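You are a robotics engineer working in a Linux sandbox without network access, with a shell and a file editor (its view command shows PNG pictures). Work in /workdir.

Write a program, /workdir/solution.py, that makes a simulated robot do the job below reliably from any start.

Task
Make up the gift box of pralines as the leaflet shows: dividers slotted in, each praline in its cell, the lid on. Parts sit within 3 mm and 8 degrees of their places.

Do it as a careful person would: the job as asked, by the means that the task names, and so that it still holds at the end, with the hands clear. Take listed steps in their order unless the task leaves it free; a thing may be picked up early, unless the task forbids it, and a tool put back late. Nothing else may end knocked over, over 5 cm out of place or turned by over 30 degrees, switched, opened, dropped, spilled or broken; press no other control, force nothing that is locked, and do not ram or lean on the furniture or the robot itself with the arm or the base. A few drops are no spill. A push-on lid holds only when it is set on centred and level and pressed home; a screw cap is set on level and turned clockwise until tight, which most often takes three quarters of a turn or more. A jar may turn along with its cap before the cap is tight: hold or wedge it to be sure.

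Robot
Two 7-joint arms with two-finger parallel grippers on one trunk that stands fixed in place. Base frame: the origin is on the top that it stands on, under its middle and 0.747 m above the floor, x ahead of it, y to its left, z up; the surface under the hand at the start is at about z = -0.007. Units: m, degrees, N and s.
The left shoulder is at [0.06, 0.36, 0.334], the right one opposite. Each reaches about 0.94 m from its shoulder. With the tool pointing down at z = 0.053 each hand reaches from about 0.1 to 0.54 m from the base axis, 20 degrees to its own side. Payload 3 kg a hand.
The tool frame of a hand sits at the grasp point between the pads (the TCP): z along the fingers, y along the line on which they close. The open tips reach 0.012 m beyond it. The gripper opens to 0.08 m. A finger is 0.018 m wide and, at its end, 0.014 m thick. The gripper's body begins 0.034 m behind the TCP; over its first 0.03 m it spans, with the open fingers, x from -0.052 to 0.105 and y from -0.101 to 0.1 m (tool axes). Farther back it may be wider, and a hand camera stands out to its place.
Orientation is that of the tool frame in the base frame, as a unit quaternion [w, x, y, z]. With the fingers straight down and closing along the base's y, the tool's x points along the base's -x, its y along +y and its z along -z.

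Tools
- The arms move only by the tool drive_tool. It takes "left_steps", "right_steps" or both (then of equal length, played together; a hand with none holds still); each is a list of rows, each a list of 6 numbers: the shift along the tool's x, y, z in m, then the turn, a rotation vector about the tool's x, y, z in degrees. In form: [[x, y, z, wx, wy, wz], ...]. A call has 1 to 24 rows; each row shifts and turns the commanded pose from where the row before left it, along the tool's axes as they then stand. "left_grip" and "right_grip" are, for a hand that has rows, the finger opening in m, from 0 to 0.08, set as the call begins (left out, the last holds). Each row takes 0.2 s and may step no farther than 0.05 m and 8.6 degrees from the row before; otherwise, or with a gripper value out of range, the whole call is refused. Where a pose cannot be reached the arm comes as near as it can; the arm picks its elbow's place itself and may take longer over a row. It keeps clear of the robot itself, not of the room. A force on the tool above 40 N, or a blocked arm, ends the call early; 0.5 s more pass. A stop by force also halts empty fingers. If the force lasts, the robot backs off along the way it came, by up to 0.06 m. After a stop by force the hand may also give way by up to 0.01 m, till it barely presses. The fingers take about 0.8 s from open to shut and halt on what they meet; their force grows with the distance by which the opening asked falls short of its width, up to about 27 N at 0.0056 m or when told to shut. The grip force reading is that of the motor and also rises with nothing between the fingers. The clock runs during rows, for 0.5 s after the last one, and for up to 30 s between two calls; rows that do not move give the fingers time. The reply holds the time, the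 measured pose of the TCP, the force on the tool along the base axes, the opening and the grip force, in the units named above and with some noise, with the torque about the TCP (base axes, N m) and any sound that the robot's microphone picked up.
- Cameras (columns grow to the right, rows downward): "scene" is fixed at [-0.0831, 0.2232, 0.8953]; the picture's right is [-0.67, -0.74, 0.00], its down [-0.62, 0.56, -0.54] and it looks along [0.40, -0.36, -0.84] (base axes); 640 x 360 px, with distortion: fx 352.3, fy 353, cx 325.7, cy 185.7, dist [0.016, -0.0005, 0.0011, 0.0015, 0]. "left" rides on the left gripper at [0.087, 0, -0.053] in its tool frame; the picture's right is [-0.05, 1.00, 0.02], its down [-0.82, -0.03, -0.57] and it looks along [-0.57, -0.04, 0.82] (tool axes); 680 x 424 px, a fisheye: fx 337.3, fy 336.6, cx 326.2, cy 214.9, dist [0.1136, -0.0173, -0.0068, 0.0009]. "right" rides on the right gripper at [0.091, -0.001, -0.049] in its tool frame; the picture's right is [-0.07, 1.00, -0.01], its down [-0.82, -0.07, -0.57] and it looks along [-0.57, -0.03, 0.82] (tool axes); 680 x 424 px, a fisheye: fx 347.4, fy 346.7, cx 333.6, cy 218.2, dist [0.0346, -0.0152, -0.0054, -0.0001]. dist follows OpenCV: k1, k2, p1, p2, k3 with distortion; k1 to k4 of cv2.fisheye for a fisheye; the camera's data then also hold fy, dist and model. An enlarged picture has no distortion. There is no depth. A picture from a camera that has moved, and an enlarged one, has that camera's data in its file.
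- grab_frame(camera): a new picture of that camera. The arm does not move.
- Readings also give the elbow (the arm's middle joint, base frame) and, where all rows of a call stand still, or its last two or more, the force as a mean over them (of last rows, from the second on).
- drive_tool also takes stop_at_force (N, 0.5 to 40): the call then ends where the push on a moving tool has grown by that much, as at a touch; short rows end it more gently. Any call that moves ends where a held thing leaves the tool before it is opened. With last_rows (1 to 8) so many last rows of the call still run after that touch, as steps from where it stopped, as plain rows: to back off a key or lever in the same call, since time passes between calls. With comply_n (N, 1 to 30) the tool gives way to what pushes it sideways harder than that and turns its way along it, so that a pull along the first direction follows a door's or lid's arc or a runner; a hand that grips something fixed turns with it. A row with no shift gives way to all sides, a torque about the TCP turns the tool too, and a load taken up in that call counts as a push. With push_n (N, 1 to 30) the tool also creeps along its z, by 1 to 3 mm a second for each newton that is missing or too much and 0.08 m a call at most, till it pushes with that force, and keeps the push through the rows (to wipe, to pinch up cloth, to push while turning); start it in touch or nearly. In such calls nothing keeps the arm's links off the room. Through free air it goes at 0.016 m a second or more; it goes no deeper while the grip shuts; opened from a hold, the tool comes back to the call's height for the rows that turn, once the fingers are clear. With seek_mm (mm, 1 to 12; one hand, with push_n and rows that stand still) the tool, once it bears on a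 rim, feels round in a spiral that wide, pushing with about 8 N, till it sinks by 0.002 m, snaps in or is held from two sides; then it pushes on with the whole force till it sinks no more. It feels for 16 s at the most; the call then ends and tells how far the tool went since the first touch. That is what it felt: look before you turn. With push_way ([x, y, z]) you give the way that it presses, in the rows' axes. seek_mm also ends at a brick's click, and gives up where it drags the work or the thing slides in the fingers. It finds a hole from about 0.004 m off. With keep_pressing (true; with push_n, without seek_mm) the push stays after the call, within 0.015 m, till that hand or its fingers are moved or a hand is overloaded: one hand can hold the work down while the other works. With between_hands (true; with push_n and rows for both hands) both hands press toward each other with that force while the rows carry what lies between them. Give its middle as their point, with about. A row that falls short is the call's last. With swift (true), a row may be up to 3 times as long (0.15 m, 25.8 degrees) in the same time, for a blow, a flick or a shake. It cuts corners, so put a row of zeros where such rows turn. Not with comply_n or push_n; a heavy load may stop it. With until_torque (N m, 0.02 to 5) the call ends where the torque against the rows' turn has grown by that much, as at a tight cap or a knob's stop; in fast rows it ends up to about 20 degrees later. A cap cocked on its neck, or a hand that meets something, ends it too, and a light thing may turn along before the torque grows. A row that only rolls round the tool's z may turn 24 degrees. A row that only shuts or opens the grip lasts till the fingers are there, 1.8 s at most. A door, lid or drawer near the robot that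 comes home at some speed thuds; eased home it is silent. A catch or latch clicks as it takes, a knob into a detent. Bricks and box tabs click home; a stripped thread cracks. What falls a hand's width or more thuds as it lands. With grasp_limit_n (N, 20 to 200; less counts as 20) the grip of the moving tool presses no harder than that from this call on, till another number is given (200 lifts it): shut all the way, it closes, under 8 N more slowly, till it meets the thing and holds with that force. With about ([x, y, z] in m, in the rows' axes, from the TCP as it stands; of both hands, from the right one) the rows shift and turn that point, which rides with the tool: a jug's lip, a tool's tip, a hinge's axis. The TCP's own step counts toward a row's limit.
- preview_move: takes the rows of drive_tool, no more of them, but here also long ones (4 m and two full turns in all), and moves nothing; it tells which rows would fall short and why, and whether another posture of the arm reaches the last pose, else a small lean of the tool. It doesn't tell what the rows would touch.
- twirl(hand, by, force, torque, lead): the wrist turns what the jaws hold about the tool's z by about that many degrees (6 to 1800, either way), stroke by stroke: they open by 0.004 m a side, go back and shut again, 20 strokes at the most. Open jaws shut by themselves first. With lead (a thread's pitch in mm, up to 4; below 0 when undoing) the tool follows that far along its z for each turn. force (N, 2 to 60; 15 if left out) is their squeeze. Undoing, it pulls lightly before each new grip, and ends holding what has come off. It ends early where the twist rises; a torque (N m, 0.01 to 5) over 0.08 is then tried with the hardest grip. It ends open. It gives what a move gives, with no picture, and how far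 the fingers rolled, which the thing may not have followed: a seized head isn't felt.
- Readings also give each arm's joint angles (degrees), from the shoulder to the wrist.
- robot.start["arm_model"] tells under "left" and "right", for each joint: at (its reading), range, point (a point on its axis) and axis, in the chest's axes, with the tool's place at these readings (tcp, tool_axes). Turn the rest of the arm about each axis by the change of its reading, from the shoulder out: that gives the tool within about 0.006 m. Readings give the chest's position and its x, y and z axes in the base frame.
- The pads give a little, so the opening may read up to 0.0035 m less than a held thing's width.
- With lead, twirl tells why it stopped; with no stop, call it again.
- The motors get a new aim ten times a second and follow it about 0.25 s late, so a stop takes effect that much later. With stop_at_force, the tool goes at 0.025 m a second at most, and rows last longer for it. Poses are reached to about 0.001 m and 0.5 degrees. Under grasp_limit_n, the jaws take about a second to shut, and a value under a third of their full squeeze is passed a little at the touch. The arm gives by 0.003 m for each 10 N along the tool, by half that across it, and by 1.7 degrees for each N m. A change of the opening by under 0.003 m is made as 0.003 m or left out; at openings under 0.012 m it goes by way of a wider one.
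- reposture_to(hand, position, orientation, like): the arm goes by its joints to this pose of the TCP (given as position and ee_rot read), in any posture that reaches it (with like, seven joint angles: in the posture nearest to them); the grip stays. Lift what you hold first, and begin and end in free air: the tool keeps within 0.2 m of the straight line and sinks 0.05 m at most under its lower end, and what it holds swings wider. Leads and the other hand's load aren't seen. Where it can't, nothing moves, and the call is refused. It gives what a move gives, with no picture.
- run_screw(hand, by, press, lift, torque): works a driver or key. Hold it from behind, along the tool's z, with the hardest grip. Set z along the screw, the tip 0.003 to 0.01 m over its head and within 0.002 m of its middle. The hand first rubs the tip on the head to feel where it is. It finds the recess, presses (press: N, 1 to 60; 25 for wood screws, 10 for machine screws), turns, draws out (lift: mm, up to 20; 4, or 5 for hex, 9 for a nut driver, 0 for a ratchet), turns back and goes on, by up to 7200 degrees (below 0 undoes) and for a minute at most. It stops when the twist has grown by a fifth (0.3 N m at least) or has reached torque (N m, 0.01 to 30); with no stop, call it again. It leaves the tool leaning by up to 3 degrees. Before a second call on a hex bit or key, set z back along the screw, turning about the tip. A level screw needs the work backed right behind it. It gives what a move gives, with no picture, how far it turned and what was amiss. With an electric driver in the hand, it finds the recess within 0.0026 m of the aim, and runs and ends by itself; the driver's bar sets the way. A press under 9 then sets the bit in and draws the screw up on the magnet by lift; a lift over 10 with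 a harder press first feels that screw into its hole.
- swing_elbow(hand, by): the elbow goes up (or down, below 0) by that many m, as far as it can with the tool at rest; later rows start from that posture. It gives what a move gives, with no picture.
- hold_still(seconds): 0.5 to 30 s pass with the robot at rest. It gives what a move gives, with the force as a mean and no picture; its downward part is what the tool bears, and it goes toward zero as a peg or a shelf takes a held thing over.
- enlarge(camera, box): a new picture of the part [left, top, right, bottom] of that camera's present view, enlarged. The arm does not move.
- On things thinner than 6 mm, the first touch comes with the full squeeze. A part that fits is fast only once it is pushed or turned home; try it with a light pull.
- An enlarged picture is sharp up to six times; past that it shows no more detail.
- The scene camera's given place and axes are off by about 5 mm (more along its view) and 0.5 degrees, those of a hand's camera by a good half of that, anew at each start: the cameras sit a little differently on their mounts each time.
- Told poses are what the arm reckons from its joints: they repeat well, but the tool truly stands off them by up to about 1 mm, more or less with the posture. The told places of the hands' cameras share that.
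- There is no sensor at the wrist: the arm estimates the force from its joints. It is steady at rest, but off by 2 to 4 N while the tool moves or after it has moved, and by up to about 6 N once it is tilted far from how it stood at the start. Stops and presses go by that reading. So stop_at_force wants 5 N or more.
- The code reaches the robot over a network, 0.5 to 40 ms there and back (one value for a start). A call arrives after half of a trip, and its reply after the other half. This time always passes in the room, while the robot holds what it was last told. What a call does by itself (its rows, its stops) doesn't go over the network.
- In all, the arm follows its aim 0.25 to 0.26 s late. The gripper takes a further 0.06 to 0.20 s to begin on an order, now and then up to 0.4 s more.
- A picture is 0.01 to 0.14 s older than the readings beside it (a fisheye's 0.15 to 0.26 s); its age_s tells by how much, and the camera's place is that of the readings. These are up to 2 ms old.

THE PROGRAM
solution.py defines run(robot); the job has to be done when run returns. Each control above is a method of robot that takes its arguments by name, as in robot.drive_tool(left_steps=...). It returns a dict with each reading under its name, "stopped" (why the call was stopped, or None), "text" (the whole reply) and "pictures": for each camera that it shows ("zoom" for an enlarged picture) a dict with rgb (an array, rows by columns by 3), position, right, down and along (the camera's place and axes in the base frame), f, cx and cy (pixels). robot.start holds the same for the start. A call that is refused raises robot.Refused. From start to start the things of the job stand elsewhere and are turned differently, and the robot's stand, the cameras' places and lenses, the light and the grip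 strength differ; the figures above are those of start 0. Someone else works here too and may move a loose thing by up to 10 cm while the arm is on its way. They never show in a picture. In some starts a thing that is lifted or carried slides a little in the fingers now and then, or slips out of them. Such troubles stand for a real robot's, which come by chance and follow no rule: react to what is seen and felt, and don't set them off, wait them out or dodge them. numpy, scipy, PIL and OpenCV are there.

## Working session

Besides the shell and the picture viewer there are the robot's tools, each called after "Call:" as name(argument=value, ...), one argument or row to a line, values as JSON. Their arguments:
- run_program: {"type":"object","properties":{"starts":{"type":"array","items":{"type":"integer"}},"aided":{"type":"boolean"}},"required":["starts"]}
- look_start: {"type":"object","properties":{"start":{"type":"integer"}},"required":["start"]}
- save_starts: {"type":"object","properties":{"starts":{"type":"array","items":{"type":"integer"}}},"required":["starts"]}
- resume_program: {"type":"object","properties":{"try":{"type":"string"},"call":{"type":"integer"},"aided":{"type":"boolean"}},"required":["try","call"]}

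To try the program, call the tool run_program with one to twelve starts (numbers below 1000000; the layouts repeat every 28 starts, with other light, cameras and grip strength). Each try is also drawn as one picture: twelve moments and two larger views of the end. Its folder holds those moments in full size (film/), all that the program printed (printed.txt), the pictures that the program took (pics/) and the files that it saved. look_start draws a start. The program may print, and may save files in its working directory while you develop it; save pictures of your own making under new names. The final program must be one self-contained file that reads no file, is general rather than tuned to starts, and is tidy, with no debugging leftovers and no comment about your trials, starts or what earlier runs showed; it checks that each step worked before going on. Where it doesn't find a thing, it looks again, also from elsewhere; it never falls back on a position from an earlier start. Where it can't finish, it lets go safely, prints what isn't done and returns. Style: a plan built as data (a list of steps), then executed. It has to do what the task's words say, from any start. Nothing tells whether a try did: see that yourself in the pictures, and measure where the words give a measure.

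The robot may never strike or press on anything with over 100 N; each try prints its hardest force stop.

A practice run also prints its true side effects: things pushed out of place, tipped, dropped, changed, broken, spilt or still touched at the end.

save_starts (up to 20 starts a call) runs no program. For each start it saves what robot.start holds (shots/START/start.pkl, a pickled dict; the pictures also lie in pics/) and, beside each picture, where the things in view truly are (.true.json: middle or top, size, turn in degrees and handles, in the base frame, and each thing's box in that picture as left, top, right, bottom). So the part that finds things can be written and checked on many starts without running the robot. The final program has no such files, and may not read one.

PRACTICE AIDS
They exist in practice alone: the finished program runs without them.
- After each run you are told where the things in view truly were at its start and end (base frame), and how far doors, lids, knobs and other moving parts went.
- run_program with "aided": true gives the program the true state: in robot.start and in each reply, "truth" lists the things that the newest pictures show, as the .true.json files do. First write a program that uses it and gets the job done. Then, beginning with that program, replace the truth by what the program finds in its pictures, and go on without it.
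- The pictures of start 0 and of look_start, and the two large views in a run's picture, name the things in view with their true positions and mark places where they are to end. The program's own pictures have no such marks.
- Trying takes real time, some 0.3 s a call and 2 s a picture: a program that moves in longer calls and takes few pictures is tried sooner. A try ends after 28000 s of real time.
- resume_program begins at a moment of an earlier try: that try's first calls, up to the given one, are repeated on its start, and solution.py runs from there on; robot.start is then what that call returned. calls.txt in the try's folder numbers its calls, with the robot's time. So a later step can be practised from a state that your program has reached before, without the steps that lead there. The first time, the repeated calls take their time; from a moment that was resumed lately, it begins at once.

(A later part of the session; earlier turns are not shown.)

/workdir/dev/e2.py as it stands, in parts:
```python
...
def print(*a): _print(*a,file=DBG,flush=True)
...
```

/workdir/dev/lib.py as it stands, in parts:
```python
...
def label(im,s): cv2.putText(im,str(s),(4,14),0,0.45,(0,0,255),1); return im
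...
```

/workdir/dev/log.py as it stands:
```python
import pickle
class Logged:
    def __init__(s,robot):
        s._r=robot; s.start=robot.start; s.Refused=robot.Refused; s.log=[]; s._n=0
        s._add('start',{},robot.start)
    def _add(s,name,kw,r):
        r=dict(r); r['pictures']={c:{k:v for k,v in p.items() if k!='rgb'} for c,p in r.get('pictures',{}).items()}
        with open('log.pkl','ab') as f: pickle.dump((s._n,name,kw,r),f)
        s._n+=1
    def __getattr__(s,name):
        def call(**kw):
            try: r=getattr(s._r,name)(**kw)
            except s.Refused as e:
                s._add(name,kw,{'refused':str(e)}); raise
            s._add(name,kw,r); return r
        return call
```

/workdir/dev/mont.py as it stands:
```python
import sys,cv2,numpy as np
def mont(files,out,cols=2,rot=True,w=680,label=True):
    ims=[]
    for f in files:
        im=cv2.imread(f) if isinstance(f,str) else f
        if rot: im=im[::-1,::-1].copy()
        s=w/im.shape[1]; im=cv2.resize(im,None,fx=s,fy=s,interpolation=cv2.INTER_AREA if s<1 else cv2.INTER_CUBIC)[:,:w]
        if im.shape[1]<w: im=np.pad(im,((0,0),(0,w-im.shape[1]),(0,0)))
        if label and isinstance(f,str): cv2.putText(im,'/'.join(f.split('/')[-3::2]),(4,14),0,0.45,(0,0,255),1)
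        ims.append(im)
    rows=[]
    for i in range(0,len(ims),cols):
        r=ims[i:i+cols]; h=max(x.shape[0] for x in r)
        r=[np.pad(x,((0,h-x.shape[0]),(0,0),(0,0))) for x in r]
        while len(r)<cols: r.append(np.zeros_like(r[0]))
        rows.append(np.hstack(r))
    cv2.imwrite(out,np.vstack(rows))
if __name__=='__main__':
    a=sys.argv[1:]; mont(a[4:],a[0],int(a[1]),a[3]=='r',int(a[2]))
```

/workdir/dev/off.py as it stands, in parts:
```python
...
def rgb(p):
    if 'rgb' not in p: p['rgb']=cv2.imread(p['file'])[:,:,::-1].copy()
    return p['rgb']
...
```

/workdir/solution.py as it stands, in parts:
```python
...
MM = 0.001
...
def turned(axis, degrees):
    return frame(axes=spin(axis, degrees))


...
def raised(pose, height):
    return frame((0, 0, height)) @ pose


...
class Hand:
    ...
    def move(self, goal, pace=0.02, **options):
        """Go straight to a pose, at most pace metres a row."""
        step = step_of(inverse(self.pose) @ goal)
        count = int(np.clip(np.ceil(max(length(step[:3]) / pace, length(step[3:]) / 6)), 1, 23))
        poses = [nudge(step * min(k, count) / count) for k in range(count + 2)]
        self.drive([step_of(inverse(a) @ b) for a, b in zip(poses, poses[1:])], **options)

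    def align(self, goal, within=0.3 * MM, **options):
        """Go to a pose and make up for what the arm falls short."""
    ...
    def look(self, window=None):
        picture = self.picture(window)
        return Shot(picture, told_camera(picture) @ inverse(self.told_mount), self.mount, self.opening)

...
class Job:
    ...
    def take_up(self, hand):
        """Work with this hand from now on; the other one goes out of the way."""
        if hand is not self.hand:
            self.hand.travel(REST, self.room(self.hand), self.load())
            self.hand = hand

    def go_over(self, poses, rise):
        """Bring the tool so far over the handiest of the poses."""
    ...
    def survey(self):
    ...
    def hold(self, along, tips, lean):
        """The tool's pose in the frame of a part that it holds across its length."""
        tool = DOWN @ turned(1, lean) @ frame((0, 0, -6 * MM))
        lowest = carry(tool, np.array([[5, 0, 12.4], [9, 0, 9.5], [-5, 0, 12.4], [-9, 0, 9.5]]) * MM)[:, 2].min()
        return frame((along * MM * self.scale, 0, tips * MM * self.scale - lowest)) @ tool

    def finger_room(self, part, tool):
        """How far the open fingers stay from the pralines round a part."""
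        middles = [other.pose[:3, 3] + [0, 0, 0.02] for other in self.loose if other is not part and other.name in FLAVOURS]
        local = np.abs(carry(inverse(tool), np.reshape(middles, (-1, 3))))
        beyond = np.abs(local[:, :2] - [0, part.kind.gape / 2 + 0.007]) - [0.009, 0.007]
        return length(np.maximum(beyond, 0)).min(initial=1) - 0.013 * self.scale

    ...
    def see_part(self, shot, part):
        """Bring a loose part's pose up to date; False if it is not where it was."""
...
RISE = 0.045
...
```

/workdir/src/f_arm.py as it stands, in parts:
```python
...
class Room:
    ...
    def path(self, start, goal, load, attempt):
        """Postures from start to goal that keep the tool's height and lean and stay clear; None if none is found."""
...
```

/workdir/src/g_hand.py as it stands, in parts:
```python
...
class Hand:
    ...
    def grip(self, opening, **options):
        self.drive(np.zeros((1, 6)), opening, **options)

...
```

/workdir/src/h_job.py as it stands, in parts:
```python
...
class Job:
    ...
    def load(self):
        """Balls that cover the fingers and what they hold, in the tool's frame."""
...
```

```bash
cd /workdir; cat > /tmp/x.py <<'EOF'
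import sys; sys.path.insert(0,'dev')
from lib import *
L,P=load('runs/014_start27')
base=set(L[1][3].keys())
print([(n,r['left_opening'],r['left_finger_force']) for n,name,kw,r in L[222:300] if 'left_opening' in r and r['left_opening']<0.025])
for n,name,kw,r in L:
    for k in r:
        if k not in base and 'allow' not in k: print(n,k,str(r[k])[:200])
for n in (235,259,283): print(L[n][3]['stopped'])
seen={}
for n,name,kw,r in L[262:]:
    for t in r.get('truth',[]):
        if 'dark' in t['name'] and not (abs(t['centre'][1]+0.269)<0.003):
            s=str({k:v for k,v in t.items() if k not in('box','name','picture')})
            if s not in seen: seen[s]=1; print(n,s[:230])
EOF
python /tmp/x.py
```

```text
[(223, 0.0221, 16.2), (224, 0.0218, 16.8), (226, 0.0214, 15.9), (227, 0.0214, 16.8), (228, 0.0214, 16.3), (230, 0.0214, 16.6), (232, 0.0214, 16.7), (233, 0.0214, 16.1), (234, 0.0214, 16.1), (235, 0.0214, 16.7), (248, 0.0221, 14.9), (249, 0.0207, 16.5), (251, 0.0207, 16.3), (252, 0.0207, 15.9), (253, 0.0207, 16.1), (254, 0.0207, 16.4), (256, 0.0207, 16.2), (258, 0.0207, 16.0), (259, 0.0207, 15.9), (273, 0.0207, 16.7), (274, 0.0197, 16.1), (276, 0.0197, 16.8), (277, 0.0197, 16.5), (278, 0.0197, 15.7), (280, 0.0197, 16.0), (282, 0.0197, 16.1), (283, 0.0197, 16.6), (295, 0.0221, 15.9), (296, 0.0214, 16.6), (298, 0.0214, 16.1), (299, 0.0214, 16.8)]
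0 t 0.0
0 left_position [0.5559, 0.1886, 0.2861]
0 left_ee_rot [0.0, 0.001, 1.0, 0.0]
0 left_force [0.0, 0.0, 0.0]
0 left_torque [0.0, 0.0, 0.0]
0 left_opening 0.0799
0 left_finger_force 0.1
0 left_joint angles [12.3, -0.9, 6.7, 126.8, 0.2, 54.2, 18.9]
0 left_elbow [0.133, 0.334, 0.6509]
0 right_position [0.6281, -0.2139, 0.2821]
0 right_ee_rot [0.0, 0.002, 1.0, 0.0]
0 right_force [0.0, 0.0, 0.0]
0 right_torque [0.0, 0.0, 0.0]
0 right_opening 0.0799
0 right_finger_force 0.0
0 right_joint angles [9.2, 9.4, 5.4, 114.1, -1.0, 56.5, 15.3]
0 right_elbow [0.1898, -0.3309, 0.6318]
0 chest position [0.0001, 0.0, 0.334]
0 chest axes [[1.0, -0.0002, 0.0], [0.0002, 1.0, 0.0], [0.0, 0.0, 1.0]]
0 arm_model {'left': {'at': [12.33, -0.95, 6.7, 126.8, 0.15, 54.16, 18.88], 'range': [[-164.0, 164.0], [-99.0, 99.0], [-164.0, 164.0], [6.0, 174.0], [-164.0, 164.0], [-33.0, 179.0], [-209.0, 119.0]], 'point': [[0
3 t 1.8
3 left_position [0.5557, 0.189, 0.3806]
3 left_ee_rot [0.0, 0.001, 1.0, 0.0]
3 left_force [-0.5, 0.1, -1.9]
3 left_torque [0.13, -0.05, -0.22]
3 left_opening 0.0799
3 left_finger_force 0.1
3 left_joint angles [12.2, -5.9, 6.6, 118.1, 0.8, 67.7, 18.4]
3 left_elbow [0.1062, 0.3397, 0.6569]
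3 right_position [0.6281, -0.2138, 0.282]
3 right_ee_rot [0.0, 0.002, 1.0, 0.0]
3 right_force [-0.1, -0.2, 0.0]
3 right_torque [0.01, -0.03, 0.01]
3 right_opening 0.0799
3 right_finger_force 0.0
3 right_joint angles [9.2, 9.4, 5.4, 114.1, -1.0, 56.5, 15.3]
3 right_elbow [0.1898, -0.3309, 0.6318]
3 chest position [0.0001, 0.0, 0.334]
3 chest axes [[1.0, 0.0, 0.0], [0.0, 1.0, 0.0], [0.0, 0.0, 1.0]]
4 t 3.5
4 left_position [0.5557, 0.1889, 0.3804]
4 left_ee_rot [0.0, 0.001, 1.0, 0.0]
4 left_force [-0.6, 0.1, -1.9]
4 left_torque [0.14, -0.05, -0.21]
4 left_opening 0.0799
4 left_finger_force 0.0
4 left_joint angles [12.2, -5.9, 6.6, 118.1, 0.7, 67.7, 18.4]
4 left_elbow [0.1062, 0.3397, 0.6569]
4 right_position [0.6278, -0.2142, 0.3798]
4 right_ee_rot [0.0, 0.002, 1.0, 0.0]
4 right_force [-3.0, 0.6, -0.4]
4 right_torque [-0.11, -0.36, 0.06]
4 right_opening 0.0799
4 right_finger_force 0.1
4 right_joint angles [9.1, 5.0, 5.5, 105.2, -0.5, 69.9, 15.0]
4 right_elbow [0.167, -0.3351, 0.642]
4 chest position [0.0001, 0.0, 0.334]
4 chest axes [[1.0, 0.0, 0.0], [0.0, 1.0, 0.0], [0.0, 0.0, 1.0]]
5 t 5.2
5 left_position [0.3995, 0.36, 0.38]
5 left_ee_rot [-0.275, -0.002, 0.962, 0.0]
5 left_force [0.1, -0.5, -0.7]
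5 left_torque [0.22, 0.1, -0.03]
5 left_opening 0.0799
5 left_finger_force 0.0
5 left_joint angles [0.1, -17.1, -0.1, 127.7, 0.0, 101.3, 0.2]
5 left_elbow [0.0458, 0.3599, 0.6601]
5 right_position [0.6278, -0.2137, 0.3796]
5 right_ee_rot [0.0, 0.002, 1.0, 0.0]
5 right_force [-3.5, 0.5, -0.5]
5 right_torque [-0.09, -0.4, 0.02]
5 right_opening 0.0799
5 right_finger_force 0.0
5 right_joint angles [9.2, 5.0, 5.5, 105.2, -0.5, 69.9, 15.0]
5 right_elbow [0.167, -0.3351, 0.642]
5 chest position [0.0001, 0.0, 0.334]
5 chest axes [[1.0, 0.0001, 0.0], [-0.0001, 1.0, 0.0], [0.0, 0.0, 1.0]]
6 t 5.9
6 left_position [0.3997, 0.3598, 0.3799]
6 left_ee_rot [-0.276, -0.001, 0.961, 0.0]
6 left_force [0.0, -0.4, -0.8]
6 left_mean force [0.08, -0.51, -0.76]
6 left_torque [0.22, 0.1, -0.03]
6 left_opening 0.0799
6 left_finger_force 0.1
6 left_joint angles [0.1, -17.0, -0.1, 127.7, 0.0, 101.4, 0.2]
6 left_elbow [0.0458, 0.3599, 0.6601]
6 right_position [0.6278, -0.2138, 0.3796]
6 right_ee_rot [0.0, 0.002, 1.0, 0.0]
6 right_force [-3.5, 0.4, -0.5]
6 right_mean force [-3.47, 0.44, -0.5]
6 right_torque [-0.09, -0.41, 0.06]
6 right_opening 0.0799
6 right_finger_force 0.1
6 right_joint angles [9.1, 5.0, 5.5, 105.2, -0.5, 69.9, 15.0]
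6 right_elbow [0.167, -0.3351, 0.642]
6 chest position [0.0001, 0.0, 0.334]
6 chest axes [[1.0, 0.0, 0.0], [0.0, 1.0, 0.0], [0.0, 0.0, 1.0]]
8 1.13 times; it has an f, cx and cy of its own 
10 t 8.3
10 left_position [0.4199, 0.12, 0.3798]
10 left_ee_rot [-0.13, 0.001, 0.991, 0.002]
10 left_force [-1.1, 1.2, 0.5]
10 left_torque [0.03, 0.03, 0.04]
10 left_opening 0.0799
10 left_finger_force 0.0
10 left_joint angles [7.2, -14.9, 21.2, 124.6, 12.0, 83.0, 24.1]
10 left_elbow [0.0501, 0.3311, 0.6589]
10 right_position [0.6278, -0.2144, 0.3797]
10 right_ee_rot [0.0, 0.002, 1.0, 0.0]
10 right_force [-3.3, 1.3, 0.1]
10 right_torque [-0.13, -0.31, 0.05]
10 right_opening 0.0799
10 right_finger_force 0.1
10 right_joint angles [9.1, 5.0, 5.5, 105.2, -0.5, 69.9, 14.9]
10 right_elbow [0.167, -0.3351, 0.642]
10 chest position [0.0001, 0.0, 0.334]
10 chest axes [[1.0, 0.0, 0.0], [0.0, 1.0, 0.0], [0.0, 0.0, 1.0]]
11 t 9.0
11 left_position [0.4199, 0.12, 0.3797]
11 left_ee_rot [-0.13, 0.001, 0.991, 0.002]
11 left_force [-1.1, 1.1, 0.5]
11 left_mean force [-1.15, 1.16, 0.45]
11 left_torque [0.03, 0.03, 0.04]
11 left_opening 0.0799
11 left_finger_force 0.0
11 left_joint angles [7.2, -14.9, 21.2, 124.6, 11.9, 83.0, 24.1]
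11 left_elbow [0.0501, 0.3311, 0.6589]
11 right_position [0.6279, -0.2144, 0.3797]
11 right_ee_rot [0.0, 0.002, 1.0, 0.0]
11 right_force [-3.3, 1.2, 0.1]
11 right_mean force [-3.29, 1.24, 0.08]
11 right_torque [-0.12, -0.32, 0.06]
11 right_opening 0.0799
11 right_finger_force 0.1
11 right_joint angles [9.1, 5.0, 5.5, 105.2, -0.5, 69.9, 14.9]
11 right_elbow [0.167, -0.3351, 0.642]
11 chest position [0.0001, 0.0, 0.334]
11 chest axes [[1.0, 0.0, 0.0], [0.0, 1.0, 0.0], [0.0, 0.0, 1.0]]
13 t 11.4
13 left_position [0.468, 0.4504, 0.3675]
13 left_ee_rot [-0.04, 0.0, 0.999, -0.013]
13 left_force [-1.1, 0.7, 0.2]
13 left_torque [-0.09, 0.07, 0.01]
13 left_opening 0.0799
13 left_finger_force 0.1
13 left_joint angles [-20.0, -21.4, 6.6, 134.7, 2.9, 71.3, -15.0]
13 left_elbow [0.0271, 0.338, 0.658]
13 right_position [0.6279, -0.2141, 0.3797]
13 right_ee_rot [0.0, 0.002, 1.0, 0.0]
13 right_force [-3.9, 1.8, 0.4]
13 right_torque [-0.19, -0.38, 0.05]
13 right_opening 0.0799
13 right_finger_force 0.1
13 right_joint angles [9.1, 5.0, 5.5, 105.2, -0.5, 69.9, 15.0]
13 right_elbow [0.167, -0.3351, 0.642]
13 chest position [0.0001, 0.0, 0.334]
13 chest axes [[1.0, 0.0, 0.0], [0.0, 1.0, 0.0], [0.0, 0.0, 1.0]]
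14 t 12.6
14 left_position [0.3978, 0.5962, 0.3604]
14 left_ee_rot [0.003, 0.001, 1.0, -0.002]
14 left_force [0.0, 0.3, -0.2]
14 left_torque [0.3, -0.03, -0.07]
14 left_opening 0.0799
14 left_finger_force 0.1
14 left_joint angles [-33.4, -25.1, -1.6, 140.1, -0.4, 64.8, -34.7]
14 left_elbow [0.009, 0.329, 0.6549]
14 right_position [0.628, -0.214, 0.3797]
14 right_ee_rot [0.0, 0.001, 1.0, 0.0]
14 right_force [-3.4, 1.7, -0.7]
14 right_torque [-0.22, -0.34, 0.07]
14 right_opening 0.0799
14 right_finger_force 0.1
14 right_joint angles [9.1, 5.0, 5.5, 105.1, -0.5, 69.9, 14.9]
14 right_elbow [0.167, -0.3351, 0.642]
14 chest position [0.0001, 0.0, 0.334]
14 chest axes [[1.0, 0.0002, 0.0], [-0.0002, 1.0, 0.0], [0.0, 0.0, 1.0]]
15 t 14.3
15 left_position [0.3979, 0.5956, 0.3608]
15 left_ee_rot [0.002, 0.001, 1.0, 0.0]
15 left_force [0.0, 1.4, -0.1]
15 left_torque [0.13, 0.05, 0.03]
15 left_opening 0.0799
15 left_finger_force 0.0
15 left_joint angles [-33.3, -25.1, -1.4, 140.1, -0.5, 64.8, -34.5]
15 left_elbow [0.009, 0.329, 0.6549]
15 right_position [0.3794, -0.36, 0.3804]
15 right_ee_rot [-0.275, 0.001, 0.961, 0.001]
15 right_force [-1.5, -2.3, 0.5]
15 right_torque [0.25, -0.11, -0.07]
15 right_opening 0.0799
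15 right_finger_force 0.0
15 right_joint angles [-0.2, -20.7, 0.2, 131.0, 0.1, 101.6, 0.0]
15 right_elbow [0.026, -0.3601, 0.6589]
15 chest position [-0.0, 0.0, 0.334]
15 chest axes [[1.0, -0.0002, 0.0], [0.0002, 1.0, 0.0], [0.0, 0.0, 1.0]]
16 t 15.0
16 left_position [0.3979, 0.5956, 0.3607]
16 left_ee_rot [0.002, 0.001, 1.0, 0.0]
16 left_force [0.1, 1.4, -0.1]
16 left_mean force [0.05, 1.39, -0.08]
16 left_torque [0.12, 0.06, 0.04]
16 left_opening 0.0799
16 left_finger_force 0.0
16 left_joint angles [-33.3, -25.1, -1.4, 140.2, -0.5, 64.8, -34.5]
16 left_elbow [0.009, 0.329, 0.6549]
16 right_position [0.3795, -0.3599, 0.3803]
16 right_ee_rot [-0.276, 0.0, 0.961, 0.0]
16 right_force [-1.5, -2.3, 0.4]
16 right_mean force [-1.51, -2.33, 0.4]
16 right_torque [0.25, -0.1, -0.06]
16 right_opening 0.0799
16 right_finger_force 0.1
16 right_joint angles [-0.2, -20.6, 0.2, 131.0, 0.1, 101.6, -0.1]
16 right_elbow [0.026, -0.3601, 0.6589]
16 chest position [0.0001, 0.0, 0.334]
16 chest axes [[1.0, 0.0, 0.0], [0.0, 1.0, 0.0], [0.0, 0.0, 1.0]]
18 1.14 times; it has an f, cx and cy of its own 
20 t 16.6
20 left_position [0.3978, 0.5956, 0.3607]
20 left_ee_rot [0.002, 0.001, 1.0, 0.0]
20 left_force [0.0, 1.7, -0.5]
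20 left_torque [0.12, 0.09, 0.0]
20 left_opening 0.0799
20 left_finger_force 0.0
20 left_joint angles [-33.3, -25.1, -1.4, 140.1, -0.5, 64.8, -34.5]
20 left_elbow [0.009, 0.329, 0.6549]
20 right_position [0.3601, -0.2001, 0.3799]
20 right_ee_rot [-0.028, 0.001, 1.0, -0.002]
20 right_force [-1.8, -0.5, -0.2]
20 right_torque [0.08, -0.4, 0.12]
20 right_opening 0.0799
20 right_finger_force 0.0
20 right_joint angles [6.6, -39.5, 17.3, 145.8, 12.2, 75.9, 16.5]
20 right_elbow [-0.0821, -0.3519, 0.628]
20 chest position [-0.0, 0.0, 0.334]
20 chest axes [[1.0, -0.0001, 0.0], [0.0001, 1.0, 0.0], [0.0, 0.0, 1.0]]
21 t 17.3
21 left_position [0.398, 0.5956, 0.3608]
21 left_ee_rot [0.002, 0.001, 1.0, 0.0]
21 left_force [0.0, 1.6, -0.4]
21 left_mean force [-0.01, 1.64, -0.4]
21 left_torque [0.13, 0.09, 0.02]
21 left_opening 0.0799
21 left_finger_force 0.0
21 left_joint angles [-33.3, -25.1, -1.4, 140.1, -0.5, 64.8, -34.5]
21 left_elbow [0.009, 0.329, 0.6549]
21 right_position [0.3602, -0.2002, 0.3798]
21 right_ee_rot [-0.028, 0.0, 1.0, 0.0]
21 right_force [-1.7, -0.5, -0.2]
21 right_mean force [-1.77, -0.55, -0.19]
21 right_torque [0.07, -0.42, 0.11]
21 right_opening 0.0799
21 right_finger_force 0.0
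21 right_joint angles [6.6, -39.5, 17.2, 145.8, 12.3, 75.9, 16.4]
21 right_elbow [-0.0821, -0.3519, 0.628]
21 chest position [0.0001, 0.0, 0.334]
21 chest axes [[1.0, 0.0, 0.0], [0.0, 1.0, 0.0], [0.0, 0.0, 1.0]]
23 t 23.3
23 left_position [0.3978, 0.5958, 0.3608]
23 left_ee_rot [0.002, 0.001, 1.0, 0.0]
23 left_force [-0.5, 0.4, -0.3]
23 left_torque [0.21, 0.0, -0.01]
23 left_opening 0.0799
23 left_finger_force 0.0
23 left_joint angles [-33.3, -25.1, -1.4, 140.2, -0.5, 64.8, -34.5]
23 left_elbow [0.009, 0.329, 0.6549]
23 right_position [0.3026, 0.0556, 0.3735]
23 right_ee_rot [-0.145, -0.44, 0.883, -0.076]
23 right_force [-1.9, -0.4, 0.8]
23 right_torque [-0.01, -0.31, 0.12]
23 right_opening 0.0799
23 right_finger_force 0.1
23 right_joint angles [34.8, -1.5, 24.0, 111.4, 2.0, 88.7, 5.3]
23 right_elbow [0.0961, -0.2942, 0.652]
23 chest position [0.0001, 0.0001, 0.334]
23 chest axes [[1.0, 0.0002, 0.0], [-0.0002, 1.0, 0.0], [0.0, 0.0, 1.0]]
24 t 24.2
24 left_position [0.3979, 0.5956, 0.3608]
24 left_ee_rot [0.002, 0.001, 1.0, 0.0]
24 left_force [-1.6, 1.6, -1.4]
24 left_torque [0.01, -0.08, -0.02]
24 left_opening 0.0799
24 left_finger_force 0.0
24 left_joint angles [-33.3, -25.1, -1.4, 140.2, -0.6, 64.8, -34.5]
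24 left_elbow [0.009, 0.329, 0.6549]
24 right_position [0.2812, 0.0901, 0.3713]
24 right_ee_rot [-0.15, -0.493, 0.852, -0.089]
24 right_force [-3.2, 1.8, 0.1]
24 right_torque [-0.07, -0.59, 0.06]
24 right_opening 0.0799
24 right_finger_force 0.1
24 right_joint angles [37.4, 3.6, 26.7, 106.1, -0.4, 90.8, 4.3]
24 right_elbow [0.1121, -0.274, 0.645]
24 chest position [0.0001, 0.0, 0.334]
24 chest axes [[1.0, 0.0, 0.0], [0.0, 1.0, 0.0], [0.0, 0.0, 1.0]]
25 t 24.9
25 left_position [0.3979, 0.5957, 0.3607]
25 left_ee_rot [0.002, 0.001, 1.0, 0.0]
25 left_force [-1.5, 1.5, -1.4]
25 left_mean force [-1.5, 1.59, -1.39]
25 left_torque [0.02, -0.08, -0.02]
25 left_opening 0.0799
25 left_finger_force 0.0
25 left_joint angles [-33.3, -25.1, -1.4, 140.1, -0.5, 64.8, -34.5]
25 left_elbow [0.009, 0.329, 0.6549]
25 right_position [0.2813, 0.0899, 0.371]
25 right_ee_rot [-0.15, -0.493, 0.853, -0.088]
25 right_force [-3.7, 1.9, 0.1]
25 right_mean force [-3.59, 1.9, 0.05]
25 right_torque [-0.08, -0.63, 0.1]
25 right_opening 0.0799
25 right_finger_force 0.1
25 right_joint angles [37.4, 3.5, 26.7, 106.2, -0.3, 90.6, 4.3]
25 right_elbow [0.111, -0.2741, 0.6449]
25 chest position [0.0001, 0.0, 0.334]
25 chest axes [[1.0, 0.0, 0.0], [0.0, 1.0, 0.0], [0.0, 0.0, 1.0]]
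27 2.70 times; it has an f, cx and cy of its own 
28 t 26.5
28 left_position [0.3979, 0.5957, 0.3608]
28 left_ee_rot [0.002, 0.001, 1.0, 0.0]
28 left_force [-1.4, 1.3, -1.4]
28 left_torque [0.02, -0.06, -0.02]
28 left_opening 0.0799
28 left_finger_force 0.1
28 left_joint angles [-33.3, -25.1, -1.4, 140.1, -0.5, 64.8, -34.5]
28 left_elbow [0.009, 0.329, 0.6549]
28 right_position [0.3072, 0.1256, 0.1381]
28 right_ee_rot [-0.151, -0.492, 0.853, -0.087]
28 right_force [-2.2, 0.7, 0.1]
28 right_torque [0.01, -0.43, 0.26]
28 right_opening 0.0799
28 right_finger_force 0.0
28 right_joint angles [44.9, 26.6, 19.2, 111.2, -8.0, 64.0, 8.5]
28 right_elbow [0.1911, -0.192, 0.5821]
28 chest position [0.0001, 0.0, 0.334]
28 chest axes [[1.0, 0.0001, 0.0], [-0.0001, 1.0, 0.0], [0.0, 0.0, 1.0]]
29 t 27.2
29 left_position [0.3979, 0.5957, 0.3607]
29 left_ee_rot [0.002, 0.001, 1.0, 0.0]
29 left_force [-1.3, 1.2, -1.5]
29 left_mean force [-1.39, 1.26, -1.46]
29 left_torque [0.03, -0.05, -0.02]
29 left_opening 0.0799
29 left_finger_force 0.0
29 left_joint angles [-33.3, -25.1, -1.4, 140.1, -0.5, 64.8, -34.5]
29 left_elbow [0.009, 0.329, 0.6549]
29 right_position [0.3071, 0.1256, 0.1383]
29 right_ee_rot [-0.15, -0.492, 0.853, -0.087]
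29 right_force [-1.9, 0.9, 0.3]
29 right_mean force [-1.96, 0.96, 0.25]
29 right_torque [-0.04, -0.43, 0.25]
29 right_opening 0.0799
29 right_finger_force 0.0
29 right_joint angles [44.8, 26.5, 19.2, 111.3, -8.0, 63.8, 8.5]
29 right_elbow [0.1899, -0.1919, 0.582]
29 chest position [0.0001, 0.0, 0.334]
29 chest axes [[1.0, 0.0, 0.0], [0.0, 1.0, 0.0], [0.0, 0.0, 1.0]]
31 1.25 times; it has an f, cx and cy of its own 
32 t 32.5
32 left_position [0.3983, 0.5951, 0.3607]
32 left_ee_rot [0.002, 0.001, 1.0, 0.0]
32 left_force [-0.8, 0.4, -0.6]
32 left_torque [0.1, -0.04, -0.04]
32 left_opening 0.0799
32 left_finger_force 0.1
32 left_joint angles [-33.3, -25.1, -1.4, 140.1, -0.5, 64.8, -34.4]
32 left_elbow [0.009, 0.329, 0.6549]
32 right_position [0.5324, -0.2084, 0.2412]
32 right_ee_rot [-0.106, -0.278, 0.954, -0.03]
32 right_force [-1.7, 1.1, 0.8]
32 right_torque [-0.12, -0.25, 0.01]
32 right_opening 0.0799
< truncated lines 375-4144 >
... [0.4022, 0.1139, 0.044]
280 left_ee_rot [0.003, 0.895, -0.446, 0.001]
280 left_force [0.5, -0.2, -0.1]
280 left_torque [0.02, 0.24, 0.09]
280 left_opening 0.0197
280 left_finger_force 16.0
280 left_joint angles [-37.5, 42.8, 61.0, 143.9, -74.2, 37.6, -147.3]
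280 left_elbow [0.2972, 0.451, 0.539]
280 right_position [0.3987, -0.5954, 0.3601]
280 right_ee_rot [0.001, 0.0, 1.0, 0.001]
280 right_force [-5.1, 0.7, 1.4]
280 right_torque [-0.13, -0.49, 0.06]
280 right_opening 0.0129
280 right_finger_force 0.1
280 right_joint angles [-33.7, -24.9, -1.1, 140.0, -0.4, 64.9, -34.5]
280 right_elbow [0.0109, -0.3289, 0.655]
280 chest position [0.0001, 0.0, 0.334]
280 chest axes [[1.0, 0.0, 0.0], [0.0, 1.0, 0.0], [0.0, 0.0, 1.0]]
282 t 296.2
282 left_position [0.402, 0.1148, 0.0407]
282 left_ee_rot [0.007, 0.896, -0.443, 0.007]
282 left_force [-0.1, 0.6, 0.4]
282 left_torque [-0.14, 0.18, 0.04]
282 left_opening 0.0197
282 left_finger_force 16.1
282 left_joint angles [-37.2, 42.9, 60.0, 144.0, -75.9, 36.5, -146.0]
282 left_elbow [0.2979, 0.4518, 0.5379]
282 right_position [0.3988, -0.5954, 0.3601]
282 right_ee_rot [0.001, -0.001, 1.0, 0.001]
282 right_force [-5.1, 0.8, 1.3]
282 right_torque [-0.14, -0.48, 0.07]
282 right_opening 0.0129
282 right_finger_force 0.0
282 right_joint angles [-33.7, -24.9, -1.1, 140.0, -0.4, 64.9, -34.5]
282 right_elbow [0.0109, -0.3289, 0.655]
282 chest position [0.0001, 0.0, 0.334]
282 chest axes [[1.0, 0.0, 0.0], [0.0, 1.0, 0.0], [0.0, 0.0, 1.0]]
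283 t 298.1
283 left_position [0.4024, 0.1147, 0.0251]
283 left_ee_rot [0.007, 0.896, -0.443, 0.007]
283 left_force [1.3, 1.4, -0.3]
283 left_torque [-0.14, 0.09, 0.08]
283 left_opening 0.0197
283 left_finger_force 16.6
283 left_joint angles [-34.7, 44.7, 56.8, 142.7, -78.7, 35.9, -144.2]
283 left_elbow [0.308, 0.448, 0.527]
283 right_position [0.3988, -0.5954, 0.3601]
283 right_ee_rot [0.001, 0.0, 1.0, 0.001]
283 right_force [-5.1, 0.7, 1.4]
283 right_torque [-0.14, -0.5, 0.04]
283 right_opening 0.0129
283 right_finger_force 0.0
283 right_joint angles [-33.7, -24.9, -1.1, 140.0, -0.4, 64.9, -34.5]
283 right_elbow [0.0109, -0.3289, 0.655]
283 chest position [0.0001, 0.0, 0.334]
283 chest axes [[1.0, 0.0, 0.0], [0.0, 1.0, 0.0], [0.0, 0.0, 1.0]]
283 stopped in row 7 (left hand) the force on the tool changed by as much as was asked; the commanded pose now lies on the row's line, as far along as the tool got
284 t 299.0
284 left_position [0.4025, 0.1148, 0.0251]
284 left_ee_rot [0.007, 0.896, -0.443, 0.007]
284 left_force [1.3, 1.3, -0.8]
284 left_mean force [1.3, 1.34, -0.7]
284 left_torque [-0.13, 0.08, 0.07]
284 left_opening 0.0296
284 left_finger_force 0.0
284 left_joint angles [-34.7, 44.7, 56.8, 142.7, -78.7, 35.9, -144.2]
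284 left_elbow [0.308, 0.448, 0.527]
284 right_position [0.3988, -0.5954, 0.3601]
284 right_ee_rot [0.001, 0.0, 1.0, 0.001]
284 right_force [-5.1, 0.8, 1.4]
284 right_mean force [-5.07, 0.75, 1.39]
284 right_torque [-0.15, -0.5, 0.04]
284 right_opening 0.0129
284 right_finger_force 0.1
284 right_joint angles [-33.7, -24.9, -1.1, 140.0, -0.4, 64.9, -34.5]
284 right_elbow [0.0109, -0.3289, 0.655]
284 chest position [0.0001, 0.0, 0.334]
284 chest axes [[1.0, 0.0, 0.0], [0.0, 1.0, 0.0], [0.0, 0.0, 1.0]]
285 t 300.8
285 left_position [0.4025, 0.1149, 0.07]
285 left_ee_rot [0.007, 0.896, -0.443, 0.007]
285 left_force [0.8, 1.0, -0.1]
285 left_torque [0.01, -0.02, -0.11]
285 left_opening 0.0296
285 left_finger_force 0.1
285 left_joint angles [-42.1, 39.3, 66.3, 145.9, -69.5, 37.3, -149.9]
285 left_elbow [0.278, 0.4551, 0.5581]
285 right_position [0.3988, -0.5954, 0.3601]
285 right_ee_rot [0.001, 0.0, 1.0, 0.001]
285 right_force [-5.1, 0.8, 1.4]
285 right_torque [-0.15, -0.5, 0.06]
285 right_opening 0.0129
285 right_finger_force 0.1
285 right_joint angles [-33.7, -24.9, -1.1, 140.0, -0.4, 64.9, -34.5]
285 right_elbow [0.0109, -0.3289, 0.655]
285 chest position [0.0001, 0.0, 0.334]
285 chest axes [[1.0, 0.0, 0.0], [0.0, 1.0, 0.0], [0.0, 0.0, 1.0]]
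287 t 303.4
287 left_position [0.4025, 0.1149, 0.0699]
287 left_ee_rot [0.007, 0.896, -0.443, 0.007]
287 left_force [0.7, 1.0, 0.0]
287 left_mean force [0.78, 0.94, -0.09]
287 left_torque [-0.01, -0.02, -0.11]
287 left_opening 0.0377
287 left_finger_force 0.0
287 left_joint angles [-42.0, 39.3, 66.3, 145.9, -69.5, 37.3, -149.9]
287 left_elbow [0.278, 0.4551, 0.5581]
287 right_position [0.3988, -0.5954, 0.3601]
287 right_ee_rot [0.001, 0.0, 1.0, 0.001]
287 right_force [-5.1, 0.8, 1.4]
287 right_mean force [-5.1, 0.78, 1.38]
287 right_torque [-0.14, -0.5, 0.05]
287 right_opening 0.0129
287 right_finger_force 0.1
287 right_joint angles [-33.7, -24.9, -1.1, 140.0, -0.4, 64.9, -34.5]
287 right_elbow [0.0109, -0.3289, 0.655]
287 chest position [0.0001, 0.0, 0.334]
287 chest axes [[1.0, 0.0, 0.0], [0.0, 1.0, 0.0], [0.0, 0.0, 1.0]]
288 t 305.2
288 left_position [0.3609, -0.1311, 0.0736]
288 left_ee_rot [-0.011, 0.919, -0.392, -0.034]
288 left_force [1.0, 1.0, 0.2]
288 left_torque [-0.02, 0.23, -0.01]
288 left_opening 0.0377
288 left_finger_force 0.1
288 left_joint angles [-2.4, 60.7, 65.7, 113.2, -64.8, 60.7, -129.9]
288 left_elbow [0.3549, 0.297, 0.459]
288 right_position [0.3985, -0.5957, 0.3601]
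288 right_ee_rot [0.001, 0.0, 1.0, 0.001]
288 right_force [-5.0, 0.6, 1.3]
288 right_torque [-0.12, -0.51, 0.03]
288 right_opening 0.0129
288 right_finger_force 0.0
288 right_joint angles [-33.7, -24.9, -1.1, 140.0, -0.4, 64.9, -34.6]
288 right_elbow [0.01, -0.3289, 0.655]
288 chest position [0.0001, -0.0001, 0.334]
288 chest axes [[1.0, -0.0002, 0.0], [0.0002, 1.0, 0.0], [0.0, 0.0, 1.0]]
289 t 306.8
289 left_position [0.2394, -0.271, 0.0744]
289 left_ee_rot [-0.029, 0.936, -0.341, -0.081]
289 left_force [1.2, 0.5, -0.3]
289 left_torque [0.0, 0.21, -0.07]
289 left_opening 0.0377
289 left_finger_force 0.0
289 left_joint angles [22.9, 73.8, 69.0, 89.8, -63.2, 74.0, -116.4]
289 left_elbow [0.317, 0.1679, 0.394]
289 right_position [0.3986, -0.5956, 0.3601]
289 right_ee_rot [0.001, 0.0, 1.0, 0.001]
289 right_force [-4.3, 0.1, 1.6]
289 right_torque [-0.06, -0.41, 0.03]
289 right_opening 0.0129
289 right_finger_force 0.0
289 right_joint angles [-33.7, -24.9, -1.1, 140.0, -0.4, 64.9, -34.5]
289 right_elbow [0.011, -0.3291, 0.6552]
289 chest position [0.0001, -0.0001, 0.334]
289 chest axes [[1.0, -0.0001, 0.0], [0.0001, 1.0, 0.0], [0.0, 0.0, 1.0]]
290 t 307.7
290 left_position [0.2409, -0.2704, 0.0715]
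290 left_ee_rot [-0.031, 0.936, -0.34, -0.084]
290 left_force [-0.6, 0.6, -0.5]
290 left_torque [-0.1, 0.0, -0.13]
290 left_opening 0.0377
290 left_finger_force 0.1
290 left_joint angles [23.0, 74.1, 68.7, 89.3, -62.9, 74.2, -116.8]
290 left_elbow [0.3171, 0.167, 0.392]
290 right_position [0.3985, -0.5957, 0.36]
290 right_ee_rot [0.001, 0.0, 1.0, 0.001]
290 right_force [-4.3, 0.0, 1.6]
290 right_torque [-0.05, -0.43, 0.04]
290 right_opening 0.0129
290 right_finger_force 0.0
290 right_joint angles [-33.7, -24.9, -1.1, 140.0, -0.4, 64.9, -34.6]
290 right_elbow [0.011, -0.3291, 0.6552]
290 chest position [0.0001, 0.0, 0.334]
290 chest axes [[1.0, 0.0, 0.0], [0.0, 1.0, 0.0], [0.0, 0.0, 1.0]]
292 t 308.9
292 left_position [0.2427, -0.2691, 0.0456]
292 left_ee_rot [-0.028, 0.936, -0.341, -0.081]
292 left_force [-1.3, 0.1, 1.4]
292 left_torque [-0.04, 0.11, 0.15]
292 left_opening 0.0377
292 left_finger_force 0.1
292 left_joint angles [23.5, 75.5, 66.6, 89.2, -64.4, 71.6, -116.8]
292 left_elbow [0.3179, 0.165, 0.381]
292 right_position [0.3985, -0.5956, 0.3601]
292 right_ee_rot [0.001, 0.0, 1.0, 0.001]
292 right_force [-4.3, 0.1, 1.6]
292 right_torque [-0.04, -0.42, 0.03]
292 right_opening 0.0129
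292 right_finger_force 0.1
292 right_joint angles [-33.7, -24.9, -1.1, 140.0, -0.4, 64.9, -34.6]
292 right_elbow [0.011, -0.3291, 0.6552]
292 chest position [0.0001, 0.0, 0.334]
292 chest axes [[1.0, 0.0, 0.0], [0.0, 1.0, 0.0], [0.0, 0.0, 1.0]]
294 t 310.5
294 left_position [0.2433, -0.2692, 0.0262]
294 left_ee_rot [-0.028, 0.936, -0.341, -0.081]
294 left_force [0.1, 1.2, 0.3]
294 left_torque [-0.17, 0.09, 0.12]
294 left_opening 0.0377
294 left_finger_force 0.0
294 left_joint angles [24.3, 76.8, 65.0, 88.4, -65.1, 70.2, -117.0]
294 left_elbow [0.3171, 0.162, 0.3722]
294 right_position [0.3985, -0.5957, 0.3601]
294 right_ee_rot [0.001, 0.0, 1.0, 0.001]
294 right_force [-4.3, 0.0, 1.7]
294 right_torque [-0.05, -0.43, 0.02]
294 right_opening 0.0129
294 right_finger_force 0.0
294 right_joint angles [-33.7, -24.9, -1.1, 140.0, -0.4, 64.9, -34.6]
294 right_elbow [0.011, -0.3291, 0.6552]
294 chest position [0.0001, 0.0, 0.334]
294 chest axes [[1.0, 0.0, 0.0], [0.0, 1.0, 0.0], [0.0, 0.0, 1.0]]
295 t 311.8
295 left_position [0.2431, -0.2691, 0.0261]
295 left_ee_rot [-0.034, 0.936, -0.34, -0.081]
295 left_force [-0.8, -0.1, 0.7]
295 left_mean force [-0.6, 0.31, 0.55]
295 left_torque [0.03, 0.04, -0.06]
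295 left_opening 0.0221
295 left_finger_force 15.9
295 left_joint angles [24.8, 76.7, 64.9, 87.8, -64.8, 71.0, -117.1]
295 left_elbow [0.3151, 0.1601, 0.373]
295 right_position [0.3985, -0.5956, 0.3601]
295 right_ee_rot [0.001, 0.0, 1.0, 0.001]
295 right_force [-4.3, 0.0, 1.6]
295 right_mean force [-4.31, 0.04, 1.68]
295 right_torque [-0.03, -0.43, 0.03]
295 right_opening 0.0129
295 right_finger_force 0.1
295 right_joint angles [-33.7, -24.9, -1.1, 140.0, -0.4, 64.9, -34.6]
295 right_elbow [0.011, -0.3291, 0.6552]
295 chest position [0.0001, 0.0, 0.334]
295 chest axes [[1.0, 0.0, 0.0], [0.0, 1.0, 0.0], [0.0, 0.0, 1.0]]
296 t 313.6
296 left_position [0.2427, -0.2686, 0.0716]
296 left_ee_rot [-0.034, 0.936, -0.34, -0.081]
296 left_force [-0.9, -1.5, -1.2]
296 left_torque [0.19, -0.05, -0.1]
296 left_opening 0.0214
296 left_finger_force 16.6
296 left_joint angles [23.0, 73.7, 68.5, 89.5, -62.9, 74.3, -116.7]
296 left_elbow [0.317, 0.168, 0.394]
296 right_position [0.3985, -0.5957, 0.3601]
296 right_ee_rot [0.001, 0.0, 1.0, 0.001]
296 right_force [-4.3, 0.1, 1.7]
296 right_torque [-0.03, -0.43, 0.02]
296 right_opening 0.0129
296 right_finger_force 0.0
296 right_joint angles [-33.7, -24.9, -1.1, 140.0, -0.4, 64.9, -34.6]
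296 right_elbow [0.011, -0.3291, 0.6552]
296 chest position [0.0001, 0.0, 0.334]
296 chest axes [[1.0, 0.0, 0.0], [0.0, 1.0, 0.0], [0.0, 0.0, 1.0]]
298 t 315.4
298 left_position [0.2527, -0.104, 0.0822]
298 left_ee_rot [-0.031, 0.915, -0.394, -0.08]
298 left_force [-1.0, -0.8, -1.2]
298 left_torque [0.13, -0.13, 0.01]
298 left_opening 0.0214
298 left_finger_force 16.1
298 left_joint angles [-3.3, 57.7, 70.2, 125.2, -61.1, 61.6, -121.2]
298 left_elbow [0.3458, 0.2989, 0.4792]
298 right_position [0.3987, -0.5954, 0.36]
298 right_ee_rot [0.001, -0.001, 1.0, 0.001]
298 right_force [-4.3, 0.0, 1.6]
298 right_torque [-0.05, -0.43, 0.03]
298 right_opening 0.0129
298 right_finger_force 0.1
298 right_joint angles [-33.7, -24.9, -1.1, 140.0, -0.4, 64.9, -34.6]
298 right_elbow [0.011, -0.3291, 0.6552]
298 chest position [0.0001, 0.0001, 0.334]
298 chest axes [[1.0, 0.0001, 0.0], [-0.0001, 1.0, 0.0], [0.0, 0.0, 1.0]]
299 t 316.9
299 left_position [0.2125, 0.0276, 0.0889]
299 left_ee_rot [-0.035, 0.899, -0.43, -0.076]
299 left_force [0.6, -1.5, -0.2]
299 left_torque [0.27, 0.05, -0.1]
299 left_opening 0.0214
299 left_finger_force 16.8
299 left_joint angles [-25.6, 45.5, 78.8, 150.9, -61.6, 52.0, -124.4]
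299 left_elbow [0.308, 0.3901, 0.544]
299 right_position [0.3988, -0.5951, 0.36]
299 right_ee_rot [0.001, -0.001, 1.0, 0.001]
299 right_force [-4.7, -0.3, 1.5]
299 right_torque [-0.01, -0.47, 0.04]
299 right_opening 0.0129
299 right_finger_force 0.1
299 right_joint angles [-33.7, -24.9, -1.1, 140.0, -0.4, 64.9, -34.5]
299 right_elbow [0.011, -0.3291, 0.6552]
299 chest position [0.0001, 0.0, 0.334]
299 chest axes [[1.0, 0.0001, 0.0], [-0.0001, 1.0, 0.0], [0.0, 0.0, 1.0]]
300 refused it found no way there; nothing moved
301 refused it found no way there; nothing moved
302 refused it found no way there; nothing moved
303 refused it found no way there; nothing moved
304 refused it found no way there; nothing moved
305 refused it found no way there; nothing moved
309 t 320.0
309 left_position [0.2125, 0.0275, 0.0888]
309 left_ee_rot [-0.035, 0.899, -0.43, -0.076]
309 left_force [0.5, -1.4, 0.0]
309 left_mean force [0.55, -1.4, -0.1]
309 left_torque [0.25, 0.04, -0.09]
309 left_opening 0.0214
309 left_finger_force 16.8
309 left_joint angles [-25.6, 45.5, 78.8, 150.9, -61.7, 52.0, -124.4]
309 left_elbow [0.3081, 0.389, 0.5439]
309 right_position [0.3986, -0.5956, 0.36]
309 right_ee_rot [0.001, 0.0, 1.0, 0.001]
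309 right_force [-4.6, -0.3, 1.5]
309 right_mean force [-4.65, -0.34, 1.55]
309 right_torque [-0.02, -0.48, 0.05]
309 right_opening 0.0129
309 right_finger_force 0.1
309 right_joint angles [-33.7, -24.9, -1.1, 140.0, -0.4, 64.9, -34.6]
309 right_elbow [0.011, -0.3291, 0.6552]
309 chest position [0.0001, 0.0, 0.334]
309 chest axes [[1.0, 0.0, 0.0], [0.0, 1.0, 0.0], [0.0, 0.0, 1.0]]
stopped in row 7 (left hand): the force on the tool changed by as much as was asked; the commanded pose now lies on the row's line, as far along as the tool got
stopped in row 7 (left hand): the force on the tool changed by as much as was asked; the commanded pose now lies on the row's line, as far along as the tool got
stopped in row 7 (left hand): the force on the tool changed by as much as was asked; the commanded pose now lies on the row's line, as far along as the tool got
262 {'centre': [0.305, -0.17, 0.012], 'size': [0.028, 0.028, 0.026], 'yaw': -146.0, 'tilt': 0, 'foot_top_z': [-0.001, 0.025]}
273 {'centre': [0.306, -0.169, 0.012], 'size': [0.028, 0.028, 0.026], 'yaw': -146.0, 'tilt': 0, 'foot_top_z': [-0.001, 0.025]}
274 {'centre': [0.306, -0.169, 0.056], 'size': [0.028, 0.028, 0.026], 'yaw': -146.0, 'tilt': 0, 'foot_top_z': [0.043, 0.07]}
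276 {'centre': [0.397, 0.071, 0.063], 'size': [0.028, 0.028, 0.026], 'yaw': -140.0, 'tilt': 0, 'foot_top_z': [0.05, 0.077]}
277 {'centre': [0.396, 0.102, 0.062], 'size': [0.028, 0.028, 0.026], 'yaw': -139.0, 'tilt': 0, 'foot_top_z': [0.049, 0.076]}
278 {'centre': [0.402, 0.115, 0.055], 'size': [0.028, 0.028, 0.026], 'yaw': -139.0, 'tilt': 0, 'foot_top_z': [0.042, 0.068]}
279 {'centre': [0.402, 0.115, 0.055], 'size': [0.028, 0.028, 0.026], 'yaw': -139.0, 'tilt': 0, 'foot_top_z': [0.042, 0.069]}
280 {'centre': [0.402, 0.114, 0.03], 'size': [0.028, 0.028, 0.026], 'yaw': -139.0, 'tilt': 0, 'foot_top_z': [0.017, 0.043]}
282 {'centre': [0.402, 0.115, 0.027], 'size': [0.028, 0.028, 0.026], 'yaw': -139.0, 'tilt': 1, 'foot_top_z': [0.013, 0.04]}
283 {'centre': [0.403, 0.115, 0.012], 'size': [0.028, 0.028, 0.026], 'yaw': -139.0, 'tilt': 0, 'foot_top_z': [-0.002, 0.025]}
284 {'centre': [0.403, 0.115, 0.011], 'size': [0.028, 0.028, 0.026], 'yaw': -139.0, 'tilt': 0, 'foot_top_z': [-0.002, 0.025]}
298 {'centre': [0.253, -0.104, 0.067], 'size': [0.028, 0.028, 0.026], 'yaw': -178.0, 'tilt': 1, 'foot_top_z': [0.054, 0.081]}
299 {'centre': [0.212, 0.028, 0.074], 'size': [0.028, 0.028, 0.026], 'yaw': 177.0, 'tilt': 1, 'foot_top_z': [0.061, 0.088]}
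```

```bash
cd /workdir
cat > dev/pics.py <<'EOF'
"""pics.py run cols width x0 y0 x1 y1 calls... : crops of the pictures of these calls -> v/a.png"""
from lib import *
run=glob.glob('runs/'+sys.argv[1]+'*')[0]; cols,w,x0,y0,x1,y1=map(int,sys.argv[2:8])
L,P=load(run); B={p['n']:p for p in P.values()}
ims=[]
for n in map(int,sys.argv[8:]):
    p=B[max(k for k in B if k<=n)] if n>=0 else B[sorted(B)[n]]
    im=rgb(p)[...,::-1]
    if p['cam']!='scene': im=im[y0:y1,x0:x1][::-1,::-1]
    ims.append(label(cv2.resize(im,(w,w*(y1-y0)//(x1-x0)),interpolation=cv2.INTER_AREA if w<x1-x0 else cv2.INTER_CUBIC),p['n']))
while len(ims)%cols: ims.append(ims[0]*0)
cv2.imwrite('v/a.png',np.vstack([np.hstack(ims[i:i+cols]) for i in range(0,len(ims),cols)]))
EOF
python dev/pics.py 014 4 240 250 220 450 400 269 275 281 297
```

```text
(no output)
```

View /workdir/v/a.png

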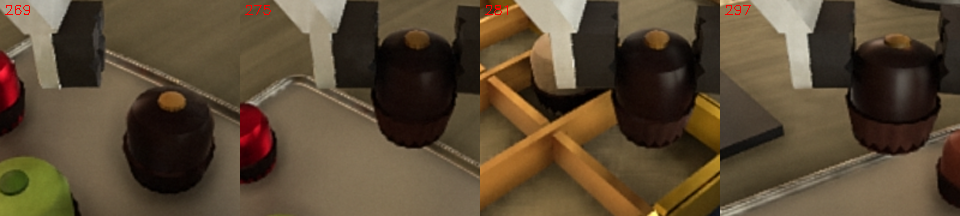

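```bash
cd /workdir; cat > /tmp/x.py <<'EOF'
import sys; sys.path.insert(0,'dev')
from lib import *
for run in ('009','010'):
  L,P=load(f'runs/{run}_start27')
  for n,name,kw,r in L:
    for s in ('left','right'):
        if kw.get(s+'_grip',1)<0.026 and r.get(s+'_opening',0)>0.0205:
            print(run,n,s[0],kw[s+'_grip'],kw.get('grasp_limit_n'),np.round(r[s+'_position'],3),r[s+'_opening'],r[s+'_finger_force'],'next',L[n+1][3].get(s+'_opening'),L[n+1][3].get(s+'_finger_force'))
L,P=load('runs/014_start27')
print([r[s+'_finger_force'] for n,name,kw,r in L for s in ('left','right') if kw.get(s+'_grip',1)==0])
EOF
python /tmp/x.py | head -c 2500; ls dev
```

```text
009 62 r 0 20 [ 0.36  -0.167  0.024] 0.0221 15.9 next None None
009 77 r 0 20 [ 0.323 -0.24   0.026] 0.0221 16.8 next None None
009 92 r 0 200 [ 0.356 -0.347  0.026] 0.0235 30.0 next None None
010 16 l 0 None [0.584 0.262 0.045] 0.0228 29.5 next None None
[29.9, 30.1, 29.7, 29.7, 30.0, 29.8, 16.2, 14.9, 16.7, 15.9]
base.py
calls.py
e1.py
e2.py
fit_box.py
fit_pad.py
fit_things.py
hook.py
kin.py
layouts.pkl
lib.py
log.py
mont.py
off.py
pics.py
probe_body.py
survey_probe.py
t1.py
t2.py
t3.py
t_body.py
t_reach.py
t_survey.py
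x.py
y.py
```

```bash
cd /workdir; cat > dev/probe_grip.py <<'EOF'
def run(robot):
    robot=Logged(robot)
    job=Job(robot); out=open('probe.txt','w')
    job.survey()
    rot=int(job.scale*1e4)%6
    modes=[(13.8,0,20),(13.8,0,200),(13.8,3.5,200),(8,0,20),(8,0,200),(13.8,2.2,200)]
    job.take_up(job.hands['right']); h=job.hand
    for i,fl in enumerate(('dark','white','cherry','pistachio','milk','orange')):
        tips,short,limit=modes[(i+rot)%6]
        for part in [p for p in job.loose if p.name==fl]:
            gs=[turned(2,t)@job.hold(0,tips,lean) for t in range(0,360,20) for lean in (0,)]
            rooms=np.array([job.finger_room(part,part.pose@g) for g in gs]); gs=[g for g,r in zip(gs,rooms) if r>=min(0.005,rooms.max())]
            try:
                h.grip(0.038)
                g=gs[job.go_over([part.pose@g for g in gs],RISE)]
                h.move(raised(part.pose@g,0.025)); job.see_part(h.look(),part)
                h.align(part.pose@g,0.7*MM,pace=0.005,stop_at_force=10)
                at=h.pose; rec=[]
                def note(): r=robot.hold_still(seconds=0.5); rec.append('%.1f/%.0f'%(r['right_opening']*1e3,r['right_finger_force']))
                h.grip(0.0249*job.scale-short*MM if short else 0,grasp_limit_n=limit); note()
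                h.move(raised(at,0.04),0.01); note()
                tr=robot.grab_frame(camera='right')['truth']
                z=max(t['centre'][2] for t in tr if 'praline' in t['name'])
                robot.hold_still(seconds=8); note()
                h.move(raised(at,0.0005),0.005); h.grip(0.036); h.move(raised(at,RISE))
                print(i,fl,(tips,short,limit),rec,'rose %.0f'%((z-part.pose[2,3]-0.013)*1e3),file=out,flush=True)
            except Setback as e: print(i,fl,e,file=out,flush=True); h.move(raised(h.pose,0.03))
    print('scale %.3f'%job.scale,file=out,flush=True)
EOF
cat src/*.py dev/log.py dev/probe_grip.py > solution.py
```

```text
(no output)
```

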